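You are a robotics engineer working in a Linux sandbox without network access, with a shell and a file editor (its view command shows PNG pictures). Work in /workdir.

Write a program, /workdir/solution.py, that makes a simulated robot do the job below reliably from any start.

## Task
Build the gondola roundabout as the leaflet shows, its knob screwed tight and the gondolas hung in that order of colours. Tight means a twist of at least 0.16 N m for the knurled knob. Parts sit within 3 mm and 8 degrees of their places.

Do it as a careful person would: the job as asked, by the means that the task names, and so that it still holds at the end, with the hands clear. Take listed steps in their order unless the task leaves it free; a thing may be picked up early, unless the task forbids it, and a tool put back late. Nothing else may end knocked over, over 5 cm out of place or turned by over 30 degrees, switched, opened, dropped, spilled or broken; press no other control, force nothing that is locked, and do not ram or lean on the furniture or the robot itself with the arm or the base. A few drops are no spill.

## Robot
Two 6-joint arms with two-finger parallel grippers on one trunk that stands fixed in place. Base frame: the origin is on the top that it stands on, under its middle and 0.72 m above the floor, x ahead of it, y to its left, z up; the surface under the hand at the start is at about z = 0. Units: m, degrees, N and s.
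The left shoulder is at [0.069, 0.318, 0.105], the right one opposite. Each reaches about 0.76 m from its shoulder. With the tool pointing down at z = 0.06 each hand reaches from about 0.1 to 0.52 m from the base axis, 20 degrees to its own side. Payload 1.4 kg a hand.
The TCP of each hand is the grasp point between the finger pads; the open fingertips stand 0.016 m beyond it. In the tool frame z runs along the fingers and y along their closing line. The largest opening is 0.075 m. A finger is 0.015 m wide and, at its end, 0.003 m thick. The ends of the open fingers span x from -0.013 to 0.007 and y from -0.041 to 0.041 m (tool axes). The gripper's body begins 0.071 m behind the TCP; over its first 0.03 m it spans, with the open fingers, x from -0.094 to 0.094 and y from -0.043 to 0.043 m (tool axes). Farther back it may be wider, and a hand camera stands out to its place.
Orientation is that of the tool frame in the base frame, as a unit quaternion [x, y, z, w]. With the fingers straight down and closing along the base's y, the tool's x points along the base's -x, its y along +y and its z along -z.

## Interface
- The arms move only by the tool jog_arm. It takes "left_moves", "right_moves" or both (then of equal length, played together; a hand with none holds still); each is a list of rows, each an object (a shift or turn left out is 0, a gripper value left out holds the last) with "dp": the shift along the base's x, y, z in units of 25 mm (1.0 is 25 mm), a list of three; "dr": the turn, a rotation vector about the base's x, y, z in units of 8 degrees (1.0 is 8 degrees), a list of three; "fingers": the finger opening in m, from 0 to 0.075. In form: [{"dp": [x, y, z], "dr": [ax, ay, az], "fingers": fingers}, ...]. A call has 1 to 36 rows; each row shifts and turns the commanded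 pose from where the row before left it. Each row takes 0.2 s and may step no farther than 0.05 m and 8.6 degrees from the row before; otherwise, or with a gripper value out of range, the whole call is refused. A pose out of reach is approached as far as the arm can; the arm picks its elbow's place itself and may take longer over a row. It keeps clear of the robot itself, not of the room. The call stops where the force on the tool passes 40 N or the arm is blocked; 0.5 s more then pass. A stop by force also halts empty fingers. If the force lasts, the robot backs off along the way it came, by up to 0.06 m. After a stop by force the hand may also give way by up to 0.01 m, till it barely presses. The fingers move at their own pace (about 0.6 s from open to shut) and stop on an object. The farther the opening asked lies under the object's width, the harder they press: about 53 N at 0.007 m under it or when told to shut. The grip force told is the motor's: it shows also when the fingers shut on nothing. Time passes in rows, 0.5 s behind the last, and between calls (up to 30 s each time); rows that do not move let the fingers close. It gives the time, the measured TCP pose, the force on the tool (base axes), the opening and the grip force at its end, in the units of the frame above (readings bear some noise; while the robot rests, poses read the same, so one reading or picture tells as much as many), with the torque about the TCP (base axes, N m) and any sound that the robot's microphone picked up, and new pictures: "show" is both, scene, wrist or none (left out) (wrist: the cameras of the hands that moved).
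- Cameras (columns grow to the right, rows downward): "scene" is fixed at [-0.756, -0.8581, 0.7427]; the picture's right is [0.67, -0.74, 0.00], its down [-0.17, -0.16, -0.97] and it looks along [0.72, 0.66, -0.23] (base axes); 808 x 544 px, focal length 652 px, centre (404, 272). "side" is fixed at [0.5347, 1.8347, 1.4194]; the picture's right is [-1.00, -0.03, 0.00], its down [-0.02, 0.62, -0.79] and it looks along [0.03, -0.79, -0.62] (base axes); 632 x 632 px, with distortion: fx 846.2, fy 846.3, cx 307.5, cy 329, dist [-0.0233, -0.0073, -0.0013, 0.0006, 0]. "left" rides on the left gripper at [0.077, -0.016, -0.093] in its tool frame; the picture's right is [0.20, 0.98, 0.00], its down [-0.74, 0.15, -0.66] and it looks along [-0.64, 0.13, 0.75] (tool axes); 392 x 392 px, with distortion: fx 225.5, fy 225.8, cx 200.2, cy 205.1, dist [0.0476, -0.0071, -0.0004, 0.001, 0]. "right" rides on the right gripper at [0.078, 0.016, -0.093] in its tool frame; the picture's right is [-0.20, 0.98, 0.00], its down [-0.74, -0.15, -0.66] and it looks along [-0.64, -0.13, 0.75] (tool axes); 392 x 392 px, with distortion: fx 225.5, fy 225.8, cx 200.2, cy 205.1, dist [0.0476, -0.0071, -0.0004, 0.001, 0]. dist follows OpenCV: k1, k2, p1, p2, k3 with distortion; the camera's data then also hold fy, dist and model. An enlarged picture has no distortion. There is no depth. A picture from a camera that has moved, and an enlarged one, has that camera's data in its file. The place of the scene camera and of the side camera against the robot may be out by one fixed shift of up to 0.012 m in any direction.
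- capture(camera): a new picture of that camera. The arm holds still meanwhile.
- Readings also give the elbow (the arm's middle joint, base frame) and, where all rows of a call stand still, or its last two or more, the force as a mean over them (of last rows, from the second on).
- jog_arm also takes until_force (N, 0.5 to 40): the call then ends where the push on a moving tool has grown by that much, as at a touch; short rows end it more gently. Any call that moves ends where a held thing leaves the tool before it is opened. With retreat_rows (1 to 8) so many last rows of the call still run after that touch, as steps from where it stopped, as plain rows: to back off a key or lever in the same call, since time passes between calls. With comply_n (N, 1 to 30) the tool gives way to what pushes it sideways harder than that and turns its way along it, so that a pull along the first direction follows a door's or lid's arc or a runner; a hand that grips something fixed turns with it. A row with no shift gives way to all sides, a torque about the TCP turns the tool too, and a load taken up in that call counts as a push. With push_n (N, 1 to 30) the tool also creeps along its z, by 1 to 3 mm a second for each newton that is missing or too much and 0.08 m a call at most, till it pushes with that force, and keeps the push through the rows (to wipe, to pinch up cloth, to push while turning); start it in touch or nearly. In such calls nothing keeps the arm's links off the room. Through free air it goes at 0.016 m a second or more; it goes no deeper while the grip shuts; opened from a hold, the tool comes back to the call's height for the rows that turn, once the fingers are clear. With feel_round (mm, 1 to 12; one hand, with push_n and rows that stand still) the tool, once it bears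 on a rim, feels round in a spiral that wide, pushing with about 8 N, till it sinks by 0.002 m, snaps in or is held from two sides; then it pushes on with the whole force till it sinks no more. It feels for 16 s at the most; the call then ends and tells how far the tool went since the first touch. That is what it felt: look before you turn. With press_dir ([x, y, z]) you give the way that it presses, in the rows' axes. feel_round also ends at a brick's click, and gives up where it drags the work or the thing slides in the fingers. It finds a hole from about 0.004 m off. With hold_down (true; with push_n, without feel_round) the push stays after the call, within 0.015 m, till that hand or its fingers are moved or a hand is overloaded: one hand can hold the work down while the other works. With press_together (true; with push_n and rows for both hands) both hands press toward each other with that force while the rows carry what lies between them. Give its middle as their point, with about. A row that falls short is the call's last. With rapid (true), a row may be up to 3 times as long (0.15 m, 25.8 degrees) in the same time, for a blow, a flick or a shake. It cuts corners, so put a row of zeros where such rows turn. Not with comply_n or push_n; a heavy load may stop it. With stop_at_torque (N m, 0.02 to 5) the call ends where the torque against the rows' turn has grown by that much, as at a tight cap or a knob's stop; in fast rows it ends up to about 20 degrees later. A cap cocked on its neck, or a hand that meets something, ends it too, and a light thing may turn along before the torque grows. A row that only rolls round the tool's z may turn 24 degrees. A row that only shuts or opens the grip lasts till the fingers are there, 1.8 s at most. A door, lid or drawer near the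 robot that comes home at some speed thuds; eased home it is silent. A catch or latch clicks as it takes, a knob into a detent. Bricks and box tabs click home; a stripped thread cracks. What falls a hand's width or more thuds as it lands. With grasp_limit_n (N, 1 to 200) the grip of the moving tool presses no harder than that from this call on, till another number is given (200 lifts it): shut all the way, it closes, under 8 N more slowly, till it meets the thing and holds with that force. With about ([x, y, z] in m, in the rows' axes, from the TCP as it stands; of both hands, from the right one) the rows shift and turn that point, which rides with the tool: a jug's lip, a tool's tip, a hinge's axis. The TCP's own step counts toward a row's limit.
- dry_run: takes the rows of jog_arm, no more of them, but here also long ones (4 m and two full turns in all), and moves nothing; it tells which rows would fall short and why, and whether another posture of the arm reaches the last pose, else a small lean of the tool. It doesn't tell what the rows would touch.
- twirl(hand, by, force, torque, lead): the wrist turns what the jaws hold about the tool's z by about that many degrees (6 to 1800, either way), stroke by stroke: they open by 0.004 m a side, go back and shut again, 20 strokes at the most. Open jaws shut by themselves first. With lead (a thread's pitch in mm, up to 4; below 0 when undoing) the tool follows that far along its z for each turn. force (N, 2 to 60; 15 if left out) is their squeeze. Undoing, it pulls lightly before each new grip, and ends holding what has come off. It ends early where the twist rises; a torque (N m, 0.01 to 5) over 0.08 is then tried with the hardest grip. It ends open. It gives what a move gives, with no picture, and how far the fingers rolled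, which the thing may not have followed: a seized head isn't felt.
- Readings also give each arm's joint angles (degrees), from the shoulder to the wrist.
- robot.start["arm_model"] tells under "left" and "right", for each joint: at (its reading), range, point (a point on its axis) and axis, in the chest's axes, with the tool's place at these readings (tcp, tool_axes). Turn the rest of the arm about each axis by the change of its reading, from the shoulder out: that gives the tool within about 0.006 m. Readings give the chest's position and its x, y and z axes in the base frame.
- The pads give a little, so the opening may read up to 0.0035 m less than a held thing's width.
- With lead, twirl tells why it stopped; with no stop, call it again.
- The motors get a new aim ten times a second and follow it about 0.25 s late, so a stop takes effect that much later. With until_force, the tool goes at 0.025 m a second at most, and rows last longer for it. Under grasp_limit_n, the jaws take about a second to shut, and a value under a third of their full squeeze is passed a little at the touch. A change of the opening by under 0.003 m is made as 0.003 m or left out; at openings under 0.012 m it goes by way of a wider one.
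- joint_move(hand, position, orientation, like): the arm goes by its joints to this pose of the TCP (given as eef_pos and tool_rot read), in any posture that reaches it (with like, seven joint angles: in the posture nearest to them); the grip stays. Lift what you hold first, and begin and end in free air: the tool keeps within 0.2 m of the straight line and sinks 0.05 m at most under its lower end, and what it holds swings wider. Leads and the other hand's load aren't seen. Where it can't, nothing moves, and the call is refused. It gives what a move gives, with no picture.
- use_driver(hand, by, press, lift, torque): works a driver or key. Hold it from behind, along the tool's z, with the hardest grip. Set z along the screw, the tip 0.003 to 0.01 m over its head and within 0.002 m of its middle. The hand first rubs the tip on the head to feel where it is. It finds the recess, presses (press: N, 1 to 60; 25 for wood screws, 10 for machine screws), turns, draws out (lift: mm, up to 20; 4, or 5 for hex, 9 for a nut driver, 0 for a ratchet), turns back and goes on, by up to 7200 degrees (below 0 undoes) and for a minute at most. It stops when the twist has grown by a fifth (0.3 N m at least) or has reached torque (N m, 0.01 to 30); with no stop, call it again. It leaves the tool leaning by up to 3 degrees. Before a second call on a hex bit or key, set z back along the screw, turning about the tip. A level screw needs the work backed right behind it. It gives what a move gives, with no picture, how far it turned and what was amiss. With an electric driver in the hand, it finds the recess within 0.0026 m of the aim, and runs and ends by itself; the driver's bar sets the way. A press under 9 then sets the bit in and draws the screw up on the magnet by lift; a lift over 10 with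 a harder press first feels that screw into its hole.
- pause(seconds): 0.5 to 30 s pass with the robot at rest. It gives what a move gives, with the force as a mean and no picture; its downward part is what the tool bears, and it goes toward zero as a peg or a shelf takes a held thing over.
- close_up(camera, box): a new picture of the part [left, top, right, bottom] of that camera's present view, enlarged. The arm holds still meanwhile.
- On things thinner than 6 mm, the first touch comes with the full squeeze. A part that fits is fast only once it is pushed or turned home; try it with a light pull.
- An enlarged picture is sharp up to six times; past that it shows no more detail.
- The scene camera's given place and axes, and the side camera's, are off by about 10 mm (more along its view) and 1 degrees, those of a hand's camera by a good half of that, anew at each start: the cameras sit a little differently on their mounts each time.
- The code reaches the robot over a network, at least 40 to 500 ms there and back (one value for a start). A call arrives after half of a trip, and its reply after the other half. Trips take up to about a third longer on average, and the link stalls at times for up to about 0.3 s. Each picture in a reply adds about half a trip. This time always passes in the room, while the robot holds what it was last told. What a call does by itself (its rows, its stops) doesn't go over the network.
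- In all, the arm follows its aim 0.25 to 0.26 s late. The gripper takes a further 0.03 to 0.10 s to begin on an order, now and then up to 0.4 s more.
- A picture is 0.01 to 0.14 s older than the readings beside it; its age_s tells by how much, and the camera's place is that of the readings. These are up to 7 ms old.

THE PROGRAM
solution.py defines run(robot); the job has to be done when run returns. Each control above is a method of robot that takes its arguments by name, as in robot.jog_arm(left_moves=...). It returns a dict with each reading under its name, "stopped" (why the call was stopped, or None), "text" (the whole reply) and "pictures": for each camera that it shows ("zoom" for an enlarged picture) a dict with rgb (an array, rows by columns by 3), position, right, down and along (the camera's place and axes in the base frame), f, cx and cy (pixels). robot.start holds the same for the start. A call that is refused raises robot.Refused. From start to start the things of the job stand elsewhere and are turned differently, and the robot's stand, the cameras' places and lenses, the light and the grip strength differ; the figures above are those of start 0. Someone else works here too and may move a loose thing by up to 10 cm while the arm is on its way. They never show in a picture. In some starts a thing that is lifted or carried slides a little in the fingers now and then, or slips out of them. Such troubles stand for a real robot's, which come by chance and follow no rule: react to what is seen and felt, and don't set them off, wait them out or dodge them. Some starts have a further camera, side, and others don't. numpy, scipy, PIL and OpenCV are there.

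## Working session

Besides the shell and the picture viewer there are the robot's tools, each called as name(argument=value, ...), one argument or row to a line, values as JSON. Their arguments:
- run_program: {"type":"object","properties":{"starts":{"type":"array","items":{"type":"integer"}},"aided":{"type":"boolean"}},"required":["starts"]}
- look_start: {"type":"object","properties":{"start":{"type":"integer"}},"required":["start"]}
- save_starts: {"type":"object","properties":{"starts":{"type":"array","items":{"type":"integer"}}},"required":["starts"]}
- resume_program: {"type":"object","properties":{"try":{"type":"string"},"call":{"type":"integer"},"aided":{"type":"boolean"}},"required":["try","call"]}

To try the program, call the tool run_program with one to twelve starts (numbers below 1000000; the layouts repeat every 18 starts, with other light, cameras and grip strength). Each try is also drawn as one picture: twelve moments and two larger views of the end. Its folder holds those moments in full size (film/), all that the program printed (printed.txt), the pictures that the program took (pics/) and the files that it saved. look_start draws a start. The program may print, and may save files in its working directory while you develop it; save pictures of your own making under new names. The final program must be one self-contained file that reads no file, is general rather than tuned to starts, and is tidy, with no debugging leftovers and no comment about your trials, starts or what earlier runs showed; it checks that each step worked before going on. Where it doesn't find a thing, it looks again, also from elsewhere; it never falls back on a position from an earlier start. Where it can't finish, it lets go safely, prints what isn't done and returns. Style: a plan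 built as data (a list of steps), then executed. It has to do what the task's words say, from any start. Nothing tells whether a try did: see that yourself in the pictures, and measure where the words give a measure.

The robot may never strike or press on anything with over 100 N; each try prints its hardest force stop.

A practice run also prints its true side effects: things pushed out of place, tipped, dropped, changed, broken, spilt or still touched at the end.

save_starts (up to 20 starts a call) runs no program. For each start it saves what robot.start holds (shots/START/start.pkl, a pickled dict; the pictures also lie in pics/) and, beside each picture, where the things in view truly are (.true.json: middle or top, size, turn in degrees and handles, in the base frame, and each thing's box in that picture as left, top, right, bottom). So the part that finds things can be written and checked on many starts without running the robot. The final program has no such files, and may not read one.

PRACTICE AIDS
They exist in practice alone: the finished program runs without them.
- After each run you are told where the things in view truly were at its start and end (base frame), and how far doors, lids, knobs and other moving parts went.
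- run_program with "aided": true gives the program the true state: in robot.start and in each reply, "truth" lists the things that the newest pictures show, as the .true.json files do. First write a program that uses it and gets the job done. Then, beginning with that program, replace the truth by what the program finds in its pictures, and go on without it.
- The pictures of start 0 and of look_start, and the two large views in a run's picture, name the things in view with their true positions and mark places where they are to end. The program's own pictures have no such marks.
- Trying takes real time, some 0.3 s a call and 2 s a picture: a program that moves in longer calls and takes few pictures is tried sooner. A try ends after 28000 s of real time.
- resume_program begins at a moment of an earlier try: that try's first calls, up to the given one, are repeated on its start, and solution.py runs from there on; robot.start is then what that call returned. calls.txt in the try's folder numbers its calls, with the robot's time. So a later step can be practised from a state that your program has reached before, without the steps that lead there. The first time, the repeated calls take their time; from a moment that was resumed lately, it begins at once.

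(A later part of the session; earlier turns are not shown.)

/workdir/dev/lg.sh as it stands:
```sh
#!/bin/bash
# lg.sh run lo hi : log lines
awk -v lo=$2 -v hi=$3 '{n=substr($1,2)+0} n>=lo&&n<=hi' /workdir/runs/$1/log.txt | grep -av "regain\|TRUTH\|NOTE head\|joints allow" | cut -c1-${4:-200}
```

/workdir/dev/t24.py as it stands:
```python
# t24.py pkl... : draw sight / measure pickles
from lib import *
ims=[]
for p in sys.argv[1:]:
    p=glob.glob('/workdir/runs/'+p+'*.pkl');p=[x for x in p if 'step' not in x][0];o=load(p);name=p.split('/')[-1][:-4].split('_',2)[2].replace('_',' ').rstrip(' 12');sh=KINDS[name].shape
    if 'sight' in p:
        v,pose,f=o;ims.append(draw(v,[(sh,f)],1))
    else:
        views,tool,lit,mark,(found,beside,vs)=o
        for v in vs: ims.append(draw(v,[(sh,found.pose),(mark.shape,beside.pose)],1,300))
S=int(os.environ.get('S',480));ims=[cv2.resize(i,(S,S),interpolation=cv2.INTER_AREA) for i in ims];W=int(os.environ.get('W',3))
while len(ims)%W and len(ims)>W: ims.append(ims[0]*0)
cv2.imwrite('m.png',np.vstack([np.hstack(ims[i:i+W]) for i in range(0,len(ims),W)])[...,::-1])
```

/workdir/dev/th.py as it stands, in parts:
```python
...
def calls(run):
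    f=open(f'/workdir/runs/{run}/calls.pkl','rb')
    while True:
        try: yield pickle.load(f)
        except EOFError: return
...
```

```bash
cd /workdir/dev && S=330 W=4 python t24.py 038_start39/k1137 038_start39/k1143 038_start22/k1239 038_start22/k1242 038_start22/k1251 038_start22/k1254; ./lg.sh 038_start22 1227 1262 170; cat ../src/h_arm.py
```

```text
[1227 t2605 c102] measure [(0.84, 0.27), (0.84, 0.26)] [0.61, 0.99, -0.85] mm [-0.44, 0.38, -0.57] deg [[-0.8, 0.8, -2.8], [0.7, 1.8, 0.3]] [0.2 0.1 1. ]
[1227 t2605 c102]   miss [14.934 -5.114 -0.225] 1.785
[1232 t2613 c102] measure [(0.82, 0.41)] [0.81, -1.02, -0.61] mm [0.14, 0.36, 0.77] deg [[1.8, -0.0, -0.9], [-0.3, -0.9, -0.6]] [ 0.2 -0.  -0.2]
[1232 t2613 c102]   miss [-1.388  1.076 -0.504] 0.921
[1236 t2618 c102] measure [(0.81, 0.44)] [0.16, -0.5, -0.04] mm [-0.19, -0.08, -0.13] deg [[0.0, 0.0, -0.0], [0.0, 0.1, 0.3]] [ 0. -0.  0.]
[1236 t2618 c102]   miss [0.208 0.43  0.596] 0.234
[1239 t2621 c102] measure [(0.78, 0.45)] [-0.48, -0.05, 0.29] mm [0.36, 0.06, 0.76] deg [[0.0, -0.0, 0.1], [-0.1, -0.3, 0.1]] [-0.1  0.1  0.1]
[1239 t2621 c102] entered [13.007  0.246  0.008] [-0.86, -0.39, -1.07] [0.02, 0.04, 0.04]
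[1242 t2625 c102] measure [(0.77, 0.47)] [-0.48, 0.61, -0.17] mm [0.31, 0.46, -1.2] deg [[-0.0, 0.0, -0.0], [-0.0, -0.1, 0.1]] [-0. -0. -0.]
[1242 t2625 c102]   miss [ 2.595  0.    -1.575] 0.0
[1251 t2638 c103] measure [(0.78, 0.38)] [-0.12, -0.44, -0.91] mm [-0.01, 0.26, -0.37] deg [[-0.1, -0.0, 0.1], [0.1, 0.0, -1.5]] [0.2 0.  0.1]
[1251 t2638 c103]   miss [ 0.422  0.    -0.601] 0.0
[1254 t2642 c103] measure [(0.79, 0.45)] [0.66, 0.15, -0.8] mm [-0.03, -0.22, -0.49] deg [[0.1, 0.1, -0.5], [0.2, 0.2, -1.0]] [-0.4 -0.6 -0. ]
[1254 t2642 c103]   miss [2.314 0.    0.013] 0.0
# ---------------------------------------------------------------- moving an arm

LEVERS = np.array([6.5, 6.5, 6, 4, 3, 2.5]) * MM   # about how far a degree of each joint moves the hand
BERTH = 16 * MM                                    # kept round the arm in free air
SLACK = 3.0
# A joint stands still while its command lies within a band round it, which widens with its load.
BAND = np.array([0.3, 0.25, 0.25, 0.6, 0.65, 0.68])
BAND_PER_LOAD = np.array([0.105, 0.105, 0.105, 0.55, 0.55, 0.55])
BAND_MIDDLE = np.array([0, -0.05, -0.12, 0, 0, 0])
# A command of one row moves it by a share of what exceeds a threshold, which also grows with its load.
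PULSE = np.array([0.6, 0.8, 0.75, 0.6, 0.9, 0.9])
PULSE_PER_LOAD = np.array([0, 0.14, 0.14, 0.9, 0.9, 0.9])
PULSE_SHARE = np.array([0.9, 0.9, 0.9, 0.5, 0.36, 0.45])


def travel(one, other):
    return norm((one - other) * LEVERS)


def batches(items, size):
    return [items[first:first + size] for first in range(0, len(items), size)]


def eased(count):
    return (1 - np.cos(np.linspace(0, math.pi, count + 1)[1:])) / 2


class RouteSearch:
    """Grows trees of free straight joint moves from both ends of a way, until they meet."""

    def __init__(self, arm, goal, berth):
        self.arm, self.ends, self.berth = arm, np.array([arm.q, goal]), berth
        self.end_gaps = arm.clearance(self.ends) - 1.5 * MM
        self.slack = min(SLACK, arm.kin.slack(self.ends).min() - 0.5)

    def march(self, start, target):
        """The target if the move there is free, else the posture up to which it is."""
        q = np.linspace(start, target, int(travel(start, target) / (0.6 * self.berth)) + 3)
        needed = np.minimum((self.end_gaps + 0.15 * travel(q[:, None], self.ends)).min(1), self.berth)
        free = (self.arm.clearance(q) >= needed) & (self.arm.kin.slack(q) >= self.slack)
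        return target if free.all() else q[max(free.argmin() - 2, 0)]

    def grow(self, tree, target):
        """Lengthens the nearest branch, a list of postures, toward the target."""
        branch = min(tree, key=lambda postures: travel(postures[-1], target))
        tree.append(branch + [self.march(branch[-1], target)])
        return tree[-1]

    def connect(self, tries):
        arm, (start, goal), trees = self.arm, self.ends, [[[end]] for end in self.ends]
        target = goal
        for number in range(tries):
            one = self.grow(trees[number % 2], target)
            other = self.grow(trees[1 - number % 2], one[-1])
            if other[-1] is one[-1]:
                return (one + other[-2::-1])[::1 - 2 * (number % 2)]
            target = start + np.clip(arm.random.uniform(-0.3, 1.3), 0, 1) * (goal - start)
            upward = (arm.home - target) * (0, 1, 1, 0.5, 0.5, 0.3)
            target += arm.random.uniform(0.2, 1) * (upward + arm.random.normal(0, min(10 + number / 2, 35), 6))
            target[4] = np.clip(target[4], -70, 70)
        return None

    def straighten(self, route):
        """Cuts the corners of a route as far as that is free."""
        for _ in range(2):
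            rest = [q for a, b in zip(route, route[1:]) for q in np.linspace(a, b, int(travel(a, b) / 0.1) + 2)[1:]]
            route = route[:1]
            while rest:
                reached = next((k for k in range(len(rest) - 1, 0, -1) if self.march(route[0], rest[k]) is rest[k]), 0)
                route, rest = [rest[reached]] + route, rest[reached + 1:]
        return route


class Arm:
    """Moves one arm without touching anything, and takes pictures with its camera."""

    def __init__(self, robot, room, side):
        self.robot, self.room, self.side = robot, room, side
        self.kin = Kinematics(side, robot.start)
        self.lens = View(robot.start["pictures"][side], self.kin)
        self.other = self.load = self.load_in_tool = None
        self.way_in = []     # poses by which the tool came in between things
        self.shunned = []    # postures in which something went wrong
        self.random = np.random.default_rng(0)
        self.home = np.array([25.0 * self.kin.sign, -20, 72, 78, 0, 0])
        self.read(robot.start)
        self.aim, self.adrift = self.q, True
        self.lead, self.stickiness = np.zeros(6), np.zeros((6, 2))
        self.lookouts = self.random.uniform((-125, -60, 35, -50, -62, -110), (125, 75, 160, 83, 62, 110), (70000, 6))
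        self.place_lookouts()
        room.kins.append(self.kin)

    def place_lookouts(self):
        """Keeps those of the sampled postures that bring the camera over the table."""
        cameras = np.concatenate([self.kin.camera(some) for some in np.array_split(self.lookouts, 20)])
        keep = (cameras[:, 2, 3] > 0.07) & (cameras[:, 2, 3] < 0.55) & (cameras[:, 2, 2] < 0.5) & (cameras[:, 0, 3] > -0.1)
        keep &= self.kin.slack(self.lookouts) > SLACK
        self.lookouts, self.cameras = self.lookouts[keep], cameras[keep].astype(np.float32)

    def read(self, reply):
        self.reply = reply
        told, solved = self.kin.joints_of(reply[f"{self.side}_joint angles"]), self.kin.flange_joints(self.kin.flange_read(reply))
        self.q = (told + solved) / 2 if norm(told - solved) < 2 else told
        self.opening, self.torque = max(reply[f"{self.side}_opening"], 0.0), reply[f"{self.side}_torque"]

    @property
    def tool(self):
        return self.kin.tool(self.q)

    # -------- keeping clear

    def hand(self):
        """The hand as it is, with its load: balls in the tool frame."""
        load = placed(self.load_in_tool, self.load.kind.balls) if self.load else np.zeros((0, 4))
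        return np.r_[hand_balls(self.kin, self.opening), load]

    def body(self, q, hand=None):
        return np.concatenate([link_balls(self.kin, q), placed(self.kin.tool(q), self.hand() if hand is None else hand)], -2)

    def clearance(self, q, hand=None, ignore=(), alone=False):
        """The least gap at each of these postures; alone takes the other arm to be at home."""
        hand = self.hand() if hand is None else hand
        body = self.body(q, hand)[..., 3:, :]
        may_graze = 8 * MM * (body[..., 3] < 4 * MM)    # the fingertips and the load may come down to the table
        return np.min([gaps_to(self.room.obstacles(ignore) + [self.room.unseen], body).min(-1),
                       (gaps_to(self.room.floor(), body) + may_graze).min(-1), guard_gap(self.kin, q, hand) + 2 * MM,
                       gap_between(body, self.other.body(self.other.home if alone else self.other.q)) - 25 * MM], 0)

    def aversion(self, q):
        """Up to 1 for each shunned posture that these postures are like."""
        return sum((np.exp(-(travel(q, shunned) / 0.1) ** 2) for shunned in self.shunned), np.zeros(q.shape[:-1]))

    def route(self, goal):
        """Postures that lead to the goal by straight joint moves; None if there is no way."""
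        for berth, tries in ((1.6 * BERTH, 30), (BERTH, 120), (0.6 * BERTH, 200)):
            search = RouteSearch(self, goal, berth)
            route = search.connect(tries)
            if route:
                return search.straighten(route)[1:]
        return None

    # -------- moving

    def play(self, aims, fingers=None, **options):
        """Commands these postures, one to a row. Tells whether all rows were played."""
        rows = []
        _G["aims"] = np.array([self.aim, *aims])  # dev
        for aim in aims:
            by, rotvec = difference(self.kin.flange(self.aim), self.kin.flange(aim))
            count = int(max(norm(by) / 0.049, norm(rotvec) / 8.5)) + 1
            row = {"dp": (by / 0.025 / count).tolist(), "dr": (rotvec / 8 / count).tolist()}
            rows += [row if fingers is None else {**row, "fingers": float(fingers)}] * count
            self.aim = aim
        for batch in batches(rows, 36):
            self.read(self.robot.jog_arm(**{f"{self.side}_moves": batch}, **options))
            if self.load and (self.opening < 3 * MM or "left the tool" in str(self.reply["stopped"])):
                debug("lost", self.reply["stopped"], self.opening, self.tool[:3, 3])  # dev
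                lost, self.load = self.load, None
                self.regain_aim()
                raise Trouble(f"the {lost.name} slipped out of the {self.side} hand")
            hindrance = self.reply["stopped"] or next((key for key in self.reply if "out of reach" in key), None)
            if hindrance:
                debug("hindered", self.reply["stopped"], self.reply.get(hindrance), travel(self.q, self.aim))  # dev
                stopped = self.reply["stopped"] or travel(self.q, self.aim) > 0.02
                self.regain_aim()
                if stopped and "stop_at_torque" not in options:
                    raise Trouble(f"the {self.side} arm was stopped: {hindrance}")
                return False
        return True

    def relax(self):
        """Commands the joints to where they are, so that the hand stops pressing."""
        self.lead = np.zeros(6)
        self.play([self.q + BAND_MIDDLE] * 2)

    def glide(self, path, rest=2, friction=1.0, **options):
        """Follows these postures, each joint led by as much as its friction takes."""
        path = np.array(path)
        ahead = np.diff(np.r_[[self.q], path], axis=0)
        way = np.tanh(ahead / np.maximum(np.abs(ahead).max(1, keepdims=True), 1e-6) * np.abs(ahead).sum(0).max() / 0.12)
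        leads = friction * way * (BAND + BAND_PER_LOAD * np.abs(self.kin.weight_torques(path))) / 2
        aims, self.lead = path + BAND_MIDDLE + leads, leads[-1]
        if np.abs(path[:, 0] - self.q[0]).max() < 0.06:
            aims[:, 0], self.lead[0] = self.aim[0], 0.0    # the yaw joint has backlash, so it is left alone
        return self.play(list(aims) + [aims[-1]] * rest, **options)

    def swing(self, goal, rest=0):
        """A straight move of the joints."""
        count = int(max(travel(self.q, goal) / (0.022 if self.load else 0.032), norm(goal - self.q) / 6.5)) + 2
        self.glide(self.q + np.outer(eased(count), goal - self.q), rest)

    def line(self, goal, speed=0.06, rest=2, partly=False):
        """A straight move of the tool to this pose; partly, it may end where the arm's reach does."""
        start = self.tool
        by, rotvec = difference(start, goal)
        count = int(max(norm(by), norm(rotvec) * 2 * MM) / (0.2 * speed)) + 2
        path = self.kin.joints(np.array([moved(start, by * share, rotvec * share) for share in eased(count)]))
        able = np.cumprod(self.kin.slack(path) >= min(0.8, self.kin.slack(self.q) - 0.1), dtype=bool)
        if not (able.all() or partly):
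            raise Trouble(f"the {self.side} arm cannot reach there")
        if able.any():
            self.glide(path[able], rest, friction=1.5)

    def back_out(self):
        """Withdraws the tool from between things, the way it came."""
        while self.way_in:
            pose = self.way_in.pop()
            self.line(pose, 0.025 if self.way_in else 0.045, rest=0, partly=True)

    def nudge(self, step):
        """Moves the joints by fractions of a degree, with a brief pulse, and learns how hard they stick."""
        start, way = self.q, np.sign(step) * (np.abs(step) * LEVERS > 0.12 * MM)
        which = np.arange(6), (way > 0).astype(int)
        rest = np.r_[self.aim[0] - self.lead[0], (start + BAND_MIDDLE)[1:]]
        threshold = PULSE + PULSE_PER_LOAD * np.abs(self.kin.weight_torques(start)) + self.stickiness[which]
        self.lead = np.zeros(6)
        self.play([rest + way * (threshold + np.minimum(np.abs(step) / PULSE_SHARE, np.abs(step) + 1))] + [rest + step] * 2)
        short = way * (step - (self.q - start))
        self.stickiness[which] = np.clip(self.stickiness[which] + np.clip(0.5 * short / PULSE_SHARE, -0.15, 0.15), -0.4, 0.6)

    def settle(self, goal, point=PINCH, gauge=np.eye(3) / MM):
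        """Nudges a point of the tool to where the goal pose has it. gauge turns a miss into shares of what is allowed."""
        weights = block_diag(gauge, 0.4 * MM * np.linalg.norm(gauge, 2) * np.eye(3))
        reluctance = np.diag([3.0, 6.0, 0.1, 0.1, 0.1]) * (MM * np.linalg.norm(gauge, 2)) ** 2
        for _ in range(6):
            miss = weights @ np.concatenate(difference(self.tool @ shift(point), goal @ shift(point)))
            if norm(miss[:3]) < 1 or self.adrift or guard_gap(self.kin, self.q, self.hand()) < 0.012:
                return
            slopes = weights @ self.kin.slopes(self.q, apply(self.kin.flange(self.q), point))[:, 1:]
            self.nudge(np.r_[0, np.linalg.solve(slopes.T @ slopes + reluctance, slopes.T @ miss)])

    def follow(self, route):
        self.regain_aim()
        for via in route:
            self.swing(via, rest=2 * (via is route[-1]))

    def regain_aim(self):
        """The commanded pose drifts, and is unknown after a stop; an absolute move makes it known again."""
        flange = self.kin.flange(self.q)
        self.aim, self.lead, self.adrift = self.q, np.zeros(6), False
        try:
            self.read(self.robot.joint_move(hand=self.side, position=flange[:3, 3].tolist(),
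                                            orientation=Rotation.from_matrix(flange[:3, :3]).as_quat().tolist(),
                                            like=list(self.reply[f"{self.side}_joint angles"])))
        except self.robot.Refused:
            self.adrift = True
        debug("regain", self.side, self.adrift, self.q - self.aim)  # dev

    def go(self, goal):
        """Moves through free air to this posture, and sends the other arm home if it is in the way."""
        crowded = self.clearance(goal) < min(BERTH, self.clearance(goal, alone=True))
        route = None if crowded else self.route(goal)
        if route is None:
            self.other.follow(self.other.route(self.other.home) or [self.other.q])
            route = self.route(goal)
        if route is None:
            raise Trouble(f"the {self.side} arm finds no free way")
        self.follow(route)

    def set_fingers(self, opening, **options):
        self.play([self.aim], opening, **options)

    # -------- looking

    def sights(self, targets, radius):
        """Yields for each target the rays to it from all lookouts, and which of them have a ball there in the picture."""
        self.lens.opening = self.opening
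        self.lens.place()
        self.lens.hide_own_gripper(3 * MM)
        window = cv2.distanceTransform(np.pad(self.lens.clear, 1), cv2.DIST_L2, 3)
        for target in targets:
            rays = np.float32(target) - self.cameras[:, :3, 3]
            local = np.einsum("ni,nij->nj", rays, self.cameras[:, :3, :3])
            room = sample(window, self.lens.project(apply(self.lens.pose, local)).clip(-9, 999) + 1)
            yield rays, (local[:, 2] > 0.08) & (room * local[:, 2] > 6 * local[:, 2] + radius * self.lens.focal[0])

    def vantages(self, costs, target, ignore, avoid):
        """Yields the lookouts that are free, with nothing between camera and target, cheapest first."""
        for batch in batches(np.argsort(costs)[:np.isfinite(costs).sum()], 100):
            q = self.lookouts[batch]
            good = self.clearance(q) > 1.3 * BERTH
            if target is not None:
                sight = sight_lines(self.cameras[batch, :3, 3], target)
                good &= ((gaps_to(self.room.obstacles(ignore), sight).min(1) > 0)
                         & (gap_between(sight, link_balls(self.kin, q)) > 0) & (gap_between(sight[:, :-3], avoid[0]) > 0))
            yield from (posture for posture in q[good] if gap_between(self.body(posture), avoid).min() > 0.05)

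    def go_to_lookout(self, costs, target=None, ignore=(), avoid=None):
        """Moves to the lookout that costs least; False if none will do. avoid holds postures of the other arm."""
        avoid = self.other.body(np.array([self.other.q]) if avoid is None else avoid)
        costs = costs + 0.2 * travel(self.lookouts, self.q) + self.aversion(self.lookouts)
        for posture in itertools.islice(self.vantages(costs, target, ignore, avoid), 4):
            route = self.route(posture)
            if route:
                self.follow(route)
                return True
        return False

    def face(self, targets, radius, dislike, **options):
        """Moves to a lookout that shows balls at all targets and has a free sight of the first. dislike rates the rays to it."""
        rays, seen = zip(*self.sights(targets, radius))
        return self.go_to_lookout(np.where(np.all(seen, 0), dislike(rays[0]), np.inf), targets[0], **options)

    def look(self, target=None, radius=0.0):
        """A picture from the hand's camera: the whole, or enlarged round a ball."""
        if target is None:
            picture = self.robot.capture(camera=self.side)["pictures"][self.side]
        else:
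            self.lens.pose = self.kin.camera(self.q)
            size = self.lens.size.min()
            half = int(np.clip(radius * self.lens.scale(target), size / 12 + 1, size / 2))
            low = (self.lens.project(target) - half).clip(0, size - 2 * half).round().astype(int)
            picture = self.robot.close_up(camera=self.side, box=[*low.tolist(), *(low + 2 * half).tolist()])["pictures"]["zoom"]
        view = View(picture, self.kin, self.opening)
        view.hide_own_gripper(1.2 * MM)
        other = self.other
        view.hide([apply(other.tool, block) for block in gripper_blocks(other.opening)],
                  2 * MM * view.focal[0] / norm(other.tool[:3, 3] - view.pose[:3, 3]))
        view.hide_balls(np.r_[link_balls(self.kin, self.q)[:len(UPPER_ARM_BALLS)],
                              other.body(other.q, hand_balls(other.kin, 0)[:-2 * len(FINGER_BALLS)])])
        return view
```

View /workdir/dev/m.png

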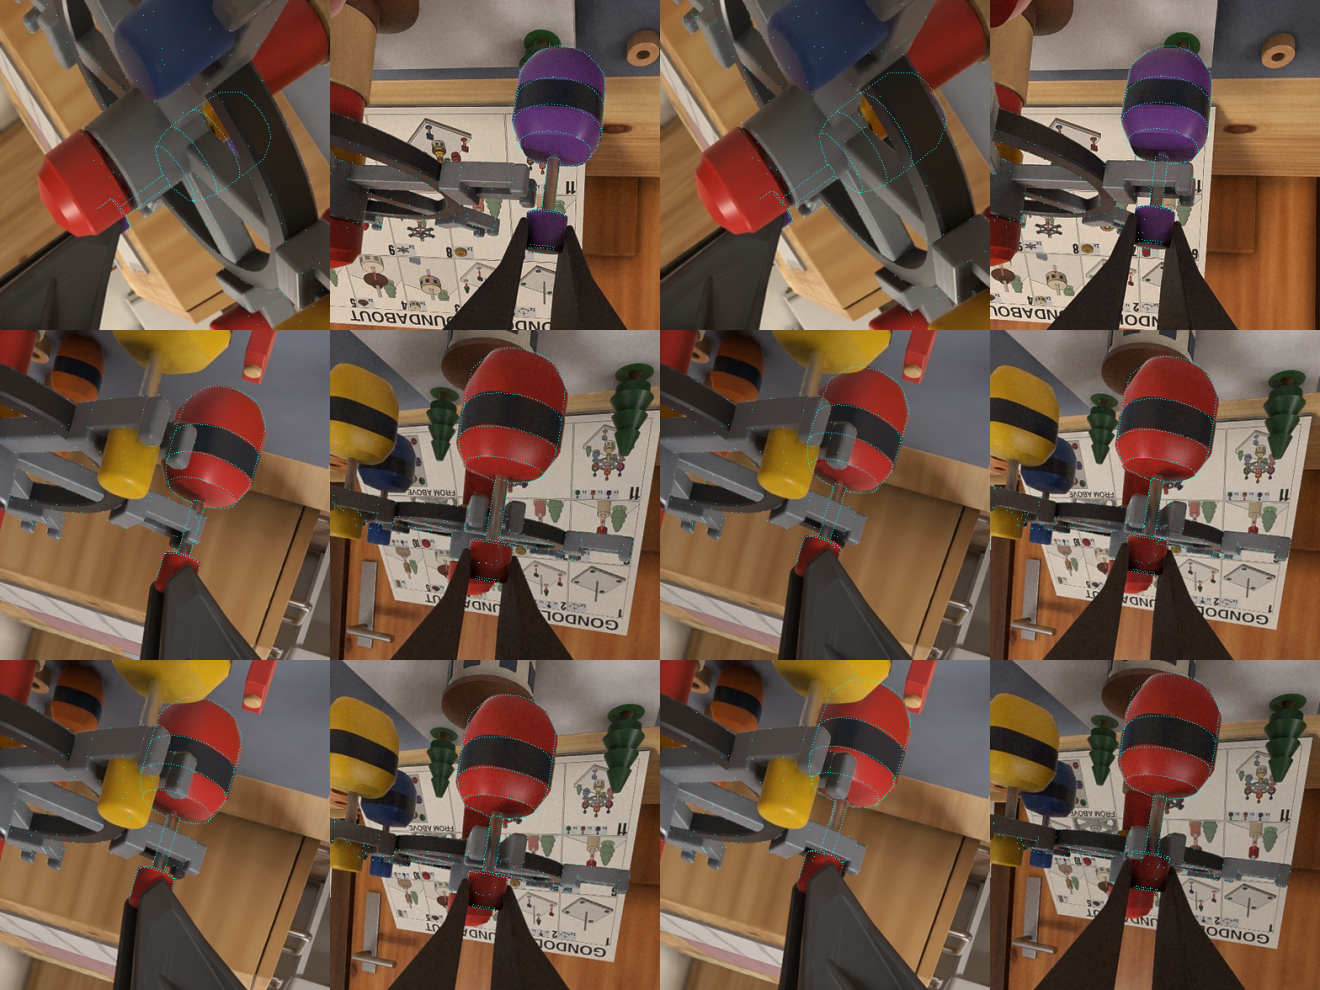

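```bash
cd /workdir/dev && cat sub.py && grep -n "set_calibration" ../src/*.py && sed -n '/def set_calibration/,/^$/p' ../src/a_geometry.py && ./lg.sh 038_start29 935 1000 210 | tail -42
```

```text
def sub(f,a,b):
    import glob
    f=glob.glob(f'/workdir/src/{f}_*.py')[0] if len(f)==1 else f
    s=open(f).read();assert s.count(a)==1,(f,s.count(a),a);open(f,'w').write(s.replace(a,b))
def between(f,a,b,new):
    import glob
    f=glob.glob(f'/workdir/src/{f}_*.py')[0] if len(f)==1 else f
    s=open(f).read();assert s.count(a)==1,(f,s.count(a),a);i=s.index(a);j=s.index(b,i+1) if b else len(s);open(f,'w').write(s[:i]+new+s[j:])
../src/a_geometry.py:147:        self.set_calibration(np.zeros_like(ARM_SPREAD))
../src/a_geometry.py:149:    def set_calibration(self, values):
../src/f_finding.py:11:        kin.set_calibration(values + step)
../src/f_finding.py:13:    kin.set_calibration(values)
../src/f_finding.py:46:            kin.set_calibration(kin.calibration + step[columns[kin]])
../src/f_finding.py:178:    kin.set_calibration(kin.calibration)
../src/i_survey.py:158:            kin.set_calibration(np.zeros_like(ARM_SPREAD))
../src/l_steps.py:296:            arm.kin.set_calibration(arm.kin.calibration)
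../src/l_steps.py:308:            arm.kin.set_calibration(arm.kin.calibration)
    def set_calibration(self, values):
        """The values are those that ARM_SPREAD lists."""
        self.calibration = values
        stand, self.offsets, mount, sag = np.split(values, (6, 12, 18))
        self.stand = pose_of(self.foot + stand[:3], stand[3:]) @ shift(-self.foot)
        self.mount = moved(self.camera_in_tool, mount[:3], mount[3:])
        self.sag = SAG * (1 + np.repeat(sag, 3))

[938 t1898 c96] sight knob 0.654 0.667 0.974 1.312 [1.19, 0.35, -0.4] mm [-0.74, 0.49, 0.01] deg
[942 t1908 c96] stroke True 170.097 -46.94 [-0.36, -0.36, 0.06] [0.01, 0.19, 0.03]
[946 t1915 c96] sight knob 0.67 0.681 0.979 1.315 [1.04, 0.5, -0.1] mm [-0.64, 0.83, 0.01] deg
[949 t1924 c96] stroke True 169.994 -46.645 [0.2, -1.27, 0.21] [0.05, 0.18, 0.08]
[953 t1931 c96] sight knob 0.666 0.675 0.981 1.312 [1.12, 0.71, -0.47] mm [-0.57, 0.85, 0.01] deg
[956 t1940 c96] stroke True 169.519 -46.565 [-0.16, -0.71, -0.01] [0.07, 0.22, 0.1]
[960 t1947 c96] sight knob 0.664 0.68 0.968 1.34 [1.31, 0.47, -0.32] mm [-0.79, 0.56, 0.01] deg
[964 t1957 c96] stroke True 169.201 -45.989 [-0.33, -0.26, 0.89] [-0.04, 0.21, 0.09]
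[968 t1965 c96] sight knob 0.651 0.665 0.972 1.315 [1.03, 0.18, -0.27] mm [-0.82, 0.92, -0.0] deg
[972 t1974 c96] stroke True 168.927 -46.51 [-0.23, -0.14, -0.27] [-0.06, 0.19, 0.06]
[976 t1982 c96] sight knob 0.669 0.68 0.979 1.315 [1.02, 0.66, -0.51] mm [-0.46, 0.79, 0.0] deg
[980 t1993 c96] stroke True 168.413 -46.432 [-1.13, -2.42, -0.1] [-0.04, 0.06, 0.23]
[981 t1996 c96] NOTE stopped stopped in row 5 (left hand): the held thing left the tool; the commanded pose is now the measured one
[981 t1996 c96] NOTE stopped in row 5 (left hand) the held thing left the tool; the commanded pose is now the measured one
[981 t1996 c96] hindered stopped in row 5 (left hand): the held thing left the tool; the commanded pose is now the measured one None 0.01
[983 t1998 c96] TROUBLE the left arm was stopped: stopped in row 5 (left hand): the held thing left the tool; the commanded pose is now the measured one
[983 t1998 c96] ===== Tighten(name='knob', height=167.5, twist=0.16) 1
```

```bash
cd /workdir/dev && cat cl.py th.py; python cl.py 038_start29 972 985 base knob wheel | cut -c1-260; grep -a "wring\|stroke" ../runs/038_start{22,29,39}/log.txt | grep -a -B2 "wring" | cut -c12-170
```

```text
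# cl.py run lo hi [thing]: calls with force and truth of a thing
from th import *
run=sys.argv[1];lo,hi=map(int,sys.argv[2:4]);names=sys.argv[4:]
for n,fn,k,r,aims in calls(run):
    if lo<=n<=hi:
        h='left' if 'left_moves' in k or k.get('hand')=='left' or k.get('camera')=='left' else 'right'
        T=[(t['name'].split()[-1],t['centre'],t.get('yaw'),t.get('tilt')) for t in r.get('truth') or [] if any(x in t['name'] for x in names)]
        if fn in('close_up','capture'): print(n,fn,h,*T);continue
        print(n,fn[:3],h[0],len(k.get(h+'_moves',[])),r[h+'_eef_pos'],r[h+'_opening'],r[h+'_contact_force'],r[h+'_torque'],r['stopped'] or '',*T)
# truth history of things: th.py run name [lo hi]
import pickle,sys,numpy as np
def calls(run):
    f=open(f'/workdir/runs/{run}/calls.pkl','rb')
    while True:
        try: yield pickle.load(f)
        except EOFError: return
if __name__=='__main__':
    run,name=sys.argv[1:3];lo,hi=map(int,sys.argv[3:5]) if len(sys.argv)>4 else (0,1e9);thr=float(sys.argv[5]) if len(sys.argv)>5 else 1.5;last=[]
    for n,fn,k,r,aims in calls(run):
        for t in r.get('truth') or []:
            if name in t['name'] and lo<=n<=hi:
                c=np.array(t['centre'])
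                if not any(np.linalg.norm(c-o)<thr*.001 and abs((t.get('tilt') or 0)-ot)<2*thr for o,ot in last[-2 if 'fir' in name else -1:]):
                    last.append((c,t.get('tilt') or 0));print(n,fn,c.round(4).tolist(),t.get('yaw'),t.get('tilt'))
972 jog l 22 [0.2593, 0.203, 0.1948] 0.0288 [0.0, -0.5, 0.3] [-0.06, 0.19, 0.06]  ('base', [0.26, 0.195, 0.098], -90.0, 0) ('wheel', [0.26, 0.195, 0.164], -150.0, 0)
973 jog l 1 [0.2601, 0.2031, 0.1949] 0.0418 [0.6, 0.0, -0.1] [-0.01, 0.02, 0.06]  ('base', [0.26, 0.195, 0.098], -90.0, 0) ('wheel', [0.26, 0.195, 0.164], -150.0, 0)
974 jog l 22 [0.2577, 0.1997, 0.1922] 0.0418 [0.0, 1.6, -1.7] [0.0, 0.03, 0.0]  ('base', [0.26, 0.195, 0.098], -90.0, 0) ('wheel', [0.26, 0.195, 0.164], -150.0, 0)
975 joi l 0 [0.2576, 0.2, 0.192] 0.0418 [0.3, -0.1, -0.5] [0.0, 0.01, -0.03]  ('base', [0.26, 0.195, 0.098], -90.0, 0) ('wheel', [0.26, 0.195, 0.164], -150.0, 0)
976 close_up left ('base', [0.26, 0.195, 0.098], -90.0, 0) ('wheel', [0.26, 0.195, 0.164], -150.0, 0)
977 jog l 3 [0.2582, 0.2004, 0.1931] 0.0418 [0.6, 0.1, 0.3] [0.02, 0.04, -0.02]  ('base', [0.26, 0.195, 0.098], -90.0, 0) ('wheel', [0.26, 0.195, 0.164], -150.0, 0)
978 jog l 1 [0.2585, 0.1996, 0.1932] 0.0277 [-0.3, 0.9, 0.4] [-0.03, -0.01, -0.02]  ('base', [0.26, 0.195, 0.098], -90.0, 0) ('wheel', [0.26, 0.195, 0.164], -150.0, 0)
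979 jog l 4 [0.2584, 0.2003, 0.1927] 0.0277 [-0.3, -0.2, 0.3] [-0.14, -0.01, 0.15]  ('base', [0.26, 0.195, 0.098], -90.0, 0) ('wheel', [0.26, 0.195, 0.164], -150.0, 0)
980 jog l 22 [0.2572, 0.1994, 0.196] 0.0252 [-0.4, -2.9, 0.9] [-0.04, 0.06, 0.23]  ('base', [0.254, 0.204, 0.098], -97.0, 0) ('wheel', [0.254, 0.203, 0.164], -157.0, 0)
981 jog l 5 [0.2565, 0.1929, 0.2016] 0.0 [-0.1, -0.8, -0.1] [0.02, -0.03, 0.02] stopped in row 5 (left hand): the held thing left the tool; the commanded pose is now the measured one ('base', [0.254, 0.204, 0.098], -97.0, 0) ('wheel', [0.254, 0.203, 0.164], -1
982 joi l 0 [0.2563, 0.1926, 0.2016] 0.0 [-0.3, -1.1, -0.2] [-0.01, 0.0, -0.01]  ('base', [0.254, 0.204, 0.098], -97.0, 0) ('wheel', [0.254, 0.203, 0.164], -157.0, 0)
983 jog l 1 [0.2563, 0.1926, 0.2016] 0.0418 [-1.0, 0.2, 0.2] [-0.03, -0.02, 0.0]  ('base', [0.254, 0.204, 0.098], -97.0, 0) ('wheel', [0.254, 0.203, 0.164], -157.0, 0)
984 jog l 13 [0.2555, 0.2009, 0.2236] 0.0418 [-0.2, 1.0, -0.9] [-0.02, -0.01, -0.01]  ('base', [0.254, 0.204, 0.098], -97.0, 0) ('wheel', [0.254, 0.203, 0.164], -157.0, 0)
985 joi l 0 [0.2557, 0.2011, 0.2235] 0.0418 [-0.6, 0.5, 0.2] [-0.01, 0.02, -0.02]  ('base', [0.254, 0.204, 0.098], -97.0, 0) ('wheel', [0.254, 0.203, 0.164], -157.0, 0)
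_start22/log.txt:[1043 t2220 c77] stroke True 168.198 -46.396 [-0.97, -0.16, -0.05] [-0.05, 0.18, 0.07]
_start22/log.txt:[1051 t2236 c77] stroke False 167.269 6.137 [1.1, 0.0, 0.4] [-0.06, 0.0, -0.2]
_start22/log.txt:[1052 t2238 c77] wring [0.01, -1.7, 1.38] [0.12, 0.06, 0.31] 0.06 27.8
_start22/log.txt:[1053 t2240 c77] wring [-0.43, -1.24, 1.21] [0.01, 0.02, 0.29] 0.06 27.8
_start22/log.txt:[1054 t2242 c77] wring [-1.31, -0.84, 1.54] [0.03, -0.01, 0.33] 0.06 27.4
_start29/log.txt:[809 t1618 c93] stroke False 175.909 37.868 [-2.0, -2.0, 0.9] [0.15, 0.06, 0.06]
_start29/log.txt:[810 t1620 c93] wring [0.6, -0.69, -0.04] [-0.05, -0.02, 0.09] 0.06 29.6
_start29/log.txt:[811 t1621 c93] wring [0.71, -0.95, 0.23] [-0.03, -0.04, 0.05] 0.06 29.9
_start29/log.txt:[812 t1623 c93] wring [0.37, -0.61, -0.13] [-0.07, -0.11, 0.06] 0.06 29.6
_start29/log.txt:[813 t1625 c93] wring [0.59, -0.78, -0.17] [-0.1, -0.06, 0.03] 0.06 29.8
_start29/log.txt:[814 t1627 c93] wring [0.35, -0.61, 0.14] [-0.12, -0.09, 0.03] 0.06 29.8

_start29/log.txt:[980 t1993 c96] stroke True 168.413 -46.432 [-1.13, -2.42, -0.1] [-0.04, 0.06, 0.23]
_start29/log.txt:[1063 t2175 c101] stroke False 168.114 43.403 [-0.1, 0.5, 0.3] [-0.24, -0.04, -0.08]
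_start29/log.txt:[1064 t2177 c101] wring [0.08, -0.71, -0.02] [0.02, 0.01, 0.45] 0.06 31.4

_start39/log.txt:[912 t1902 c61] stroke True 168.011 -47.203 [-0.62, -0.02, 0.14] [-0.03, 0.2, 0.07]
_start39/log.txt:[920 t1921 c62] stroke True 166.922 -47.824 [-0.45, -2.23, 0.01] [0.09, -0.02, 0.19]
_start39/log.txt:[921 t1923 c62] wring [-0.99, -2.54, -0.12] [0.06, 0.05, 0.37] 0.06 28.4
```

```bash
cd /workdir/dev && cat > t41.py <<'E'
from th import *
for run in ('038_start22','038_start29','038_start39'):
    C=list(calls(run));out=[]
    for i,(n,fn,k,r,aims) in enumerate(C):
        if k.get('stop_at_torque')==0.22:
            h='left' if 'left_moves' in k else 'right'
            out.append((C[i-1][3][h+'_torque'][2],r[h+'_torque'][2],round(1000*(r[h+'_opening']-C[i-1][3][h+'_opening']),1)))
    print(run,h,out)
E
python t41.py
```

```text
038_start22 left [(0.07, 0.05, -0.4), (0.09, 0.04, -0.2), (0.01, 0.08, 0.0), (0.05, 0.09, 0.0), (0.08, 0.03, 0.0), (0.06, 0.07, 0.2), (0.09, 0.07, 0.0), (0.05, 0.1, -0.2), (0.09, 0.05, 0.0), (0.05, 0.06, 0.0), (0.05, 0.05, 0.0), (0.07, 0.01, -0.2), (0.04, 0.05, 0.0), (0.03, 0.04, 0.0), (0.05, 0.06, 0.0), (0.07, 0.07, -0.3), (0.09, 0.05, 0.0), (0.05, 0.07, 0.0), (0.06, 0.05, -0.2), (0.05, 0.07, 0.0), (0.02, 0.07, 0.0), (0.08, -0.32, -0.2)]
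038_start29 left [(0.07, -0.04, 0.0), (0.05, 0.07, -0.3), (0.01, 0.04, 0.0), (0.06, 0.05, 0.0), (0.08, 0.06, 0.0), (0.09, 0.04, 0.0), (0.08, 0.02, 0.0), (0.03, 0.07, 0.0), (0.06, 0.09, 0.0), (0.05, 0.06, 0.0), (0.04, 0.06, 0.0), (0.07, 0.02, 0.0), (0.09, 0.03, 0.0), (0.05, 0.05, 0.0), (0.03, 0.06, 0.0), (0.04, 0.05, -0.4), (0.06, 0.03, 0.0), (0.09, 0.03, 0.0), (0.01, 0.08, 0.0), (0.04, 0.1, -0.3), (0.05, 0.09, 0.0), (0.05, 0.06, 0.0), (0.15, 0.23, -2.5), (0.02, -0.28, 0.0)]
038_start39 left [(0.03, 0.01, 0.0), (0.06, 0.06, -0.4), (0.07, 0.05, 0.0), (0.08, 0.07, -0.2), (0.04, 0.09, 0.0), (0.05, 0.06, 0.0), (0.07, 0.02, 0.0), (0.04, 0.06, -0.4), (0.05, 0.04, -0.2), (0.03, 0.07, 0.0), (0.01, 0.05, -0.2), (0.07, 0.09, 0.0), (0.03, 0.08, -0.2), (0.03, 0.07, 0.0), (0.1, 0.04, -0.4), (0.05, 0.03, -0.2), (0.06, 0.07, 0.0), (0.05, 0.06, 0.0), (0.04, 0.0, 0.0), (0.08, 0.04, 0.0), (0.02, 0.07, 0.0), (0.03, 0.19, -0.9)]
```

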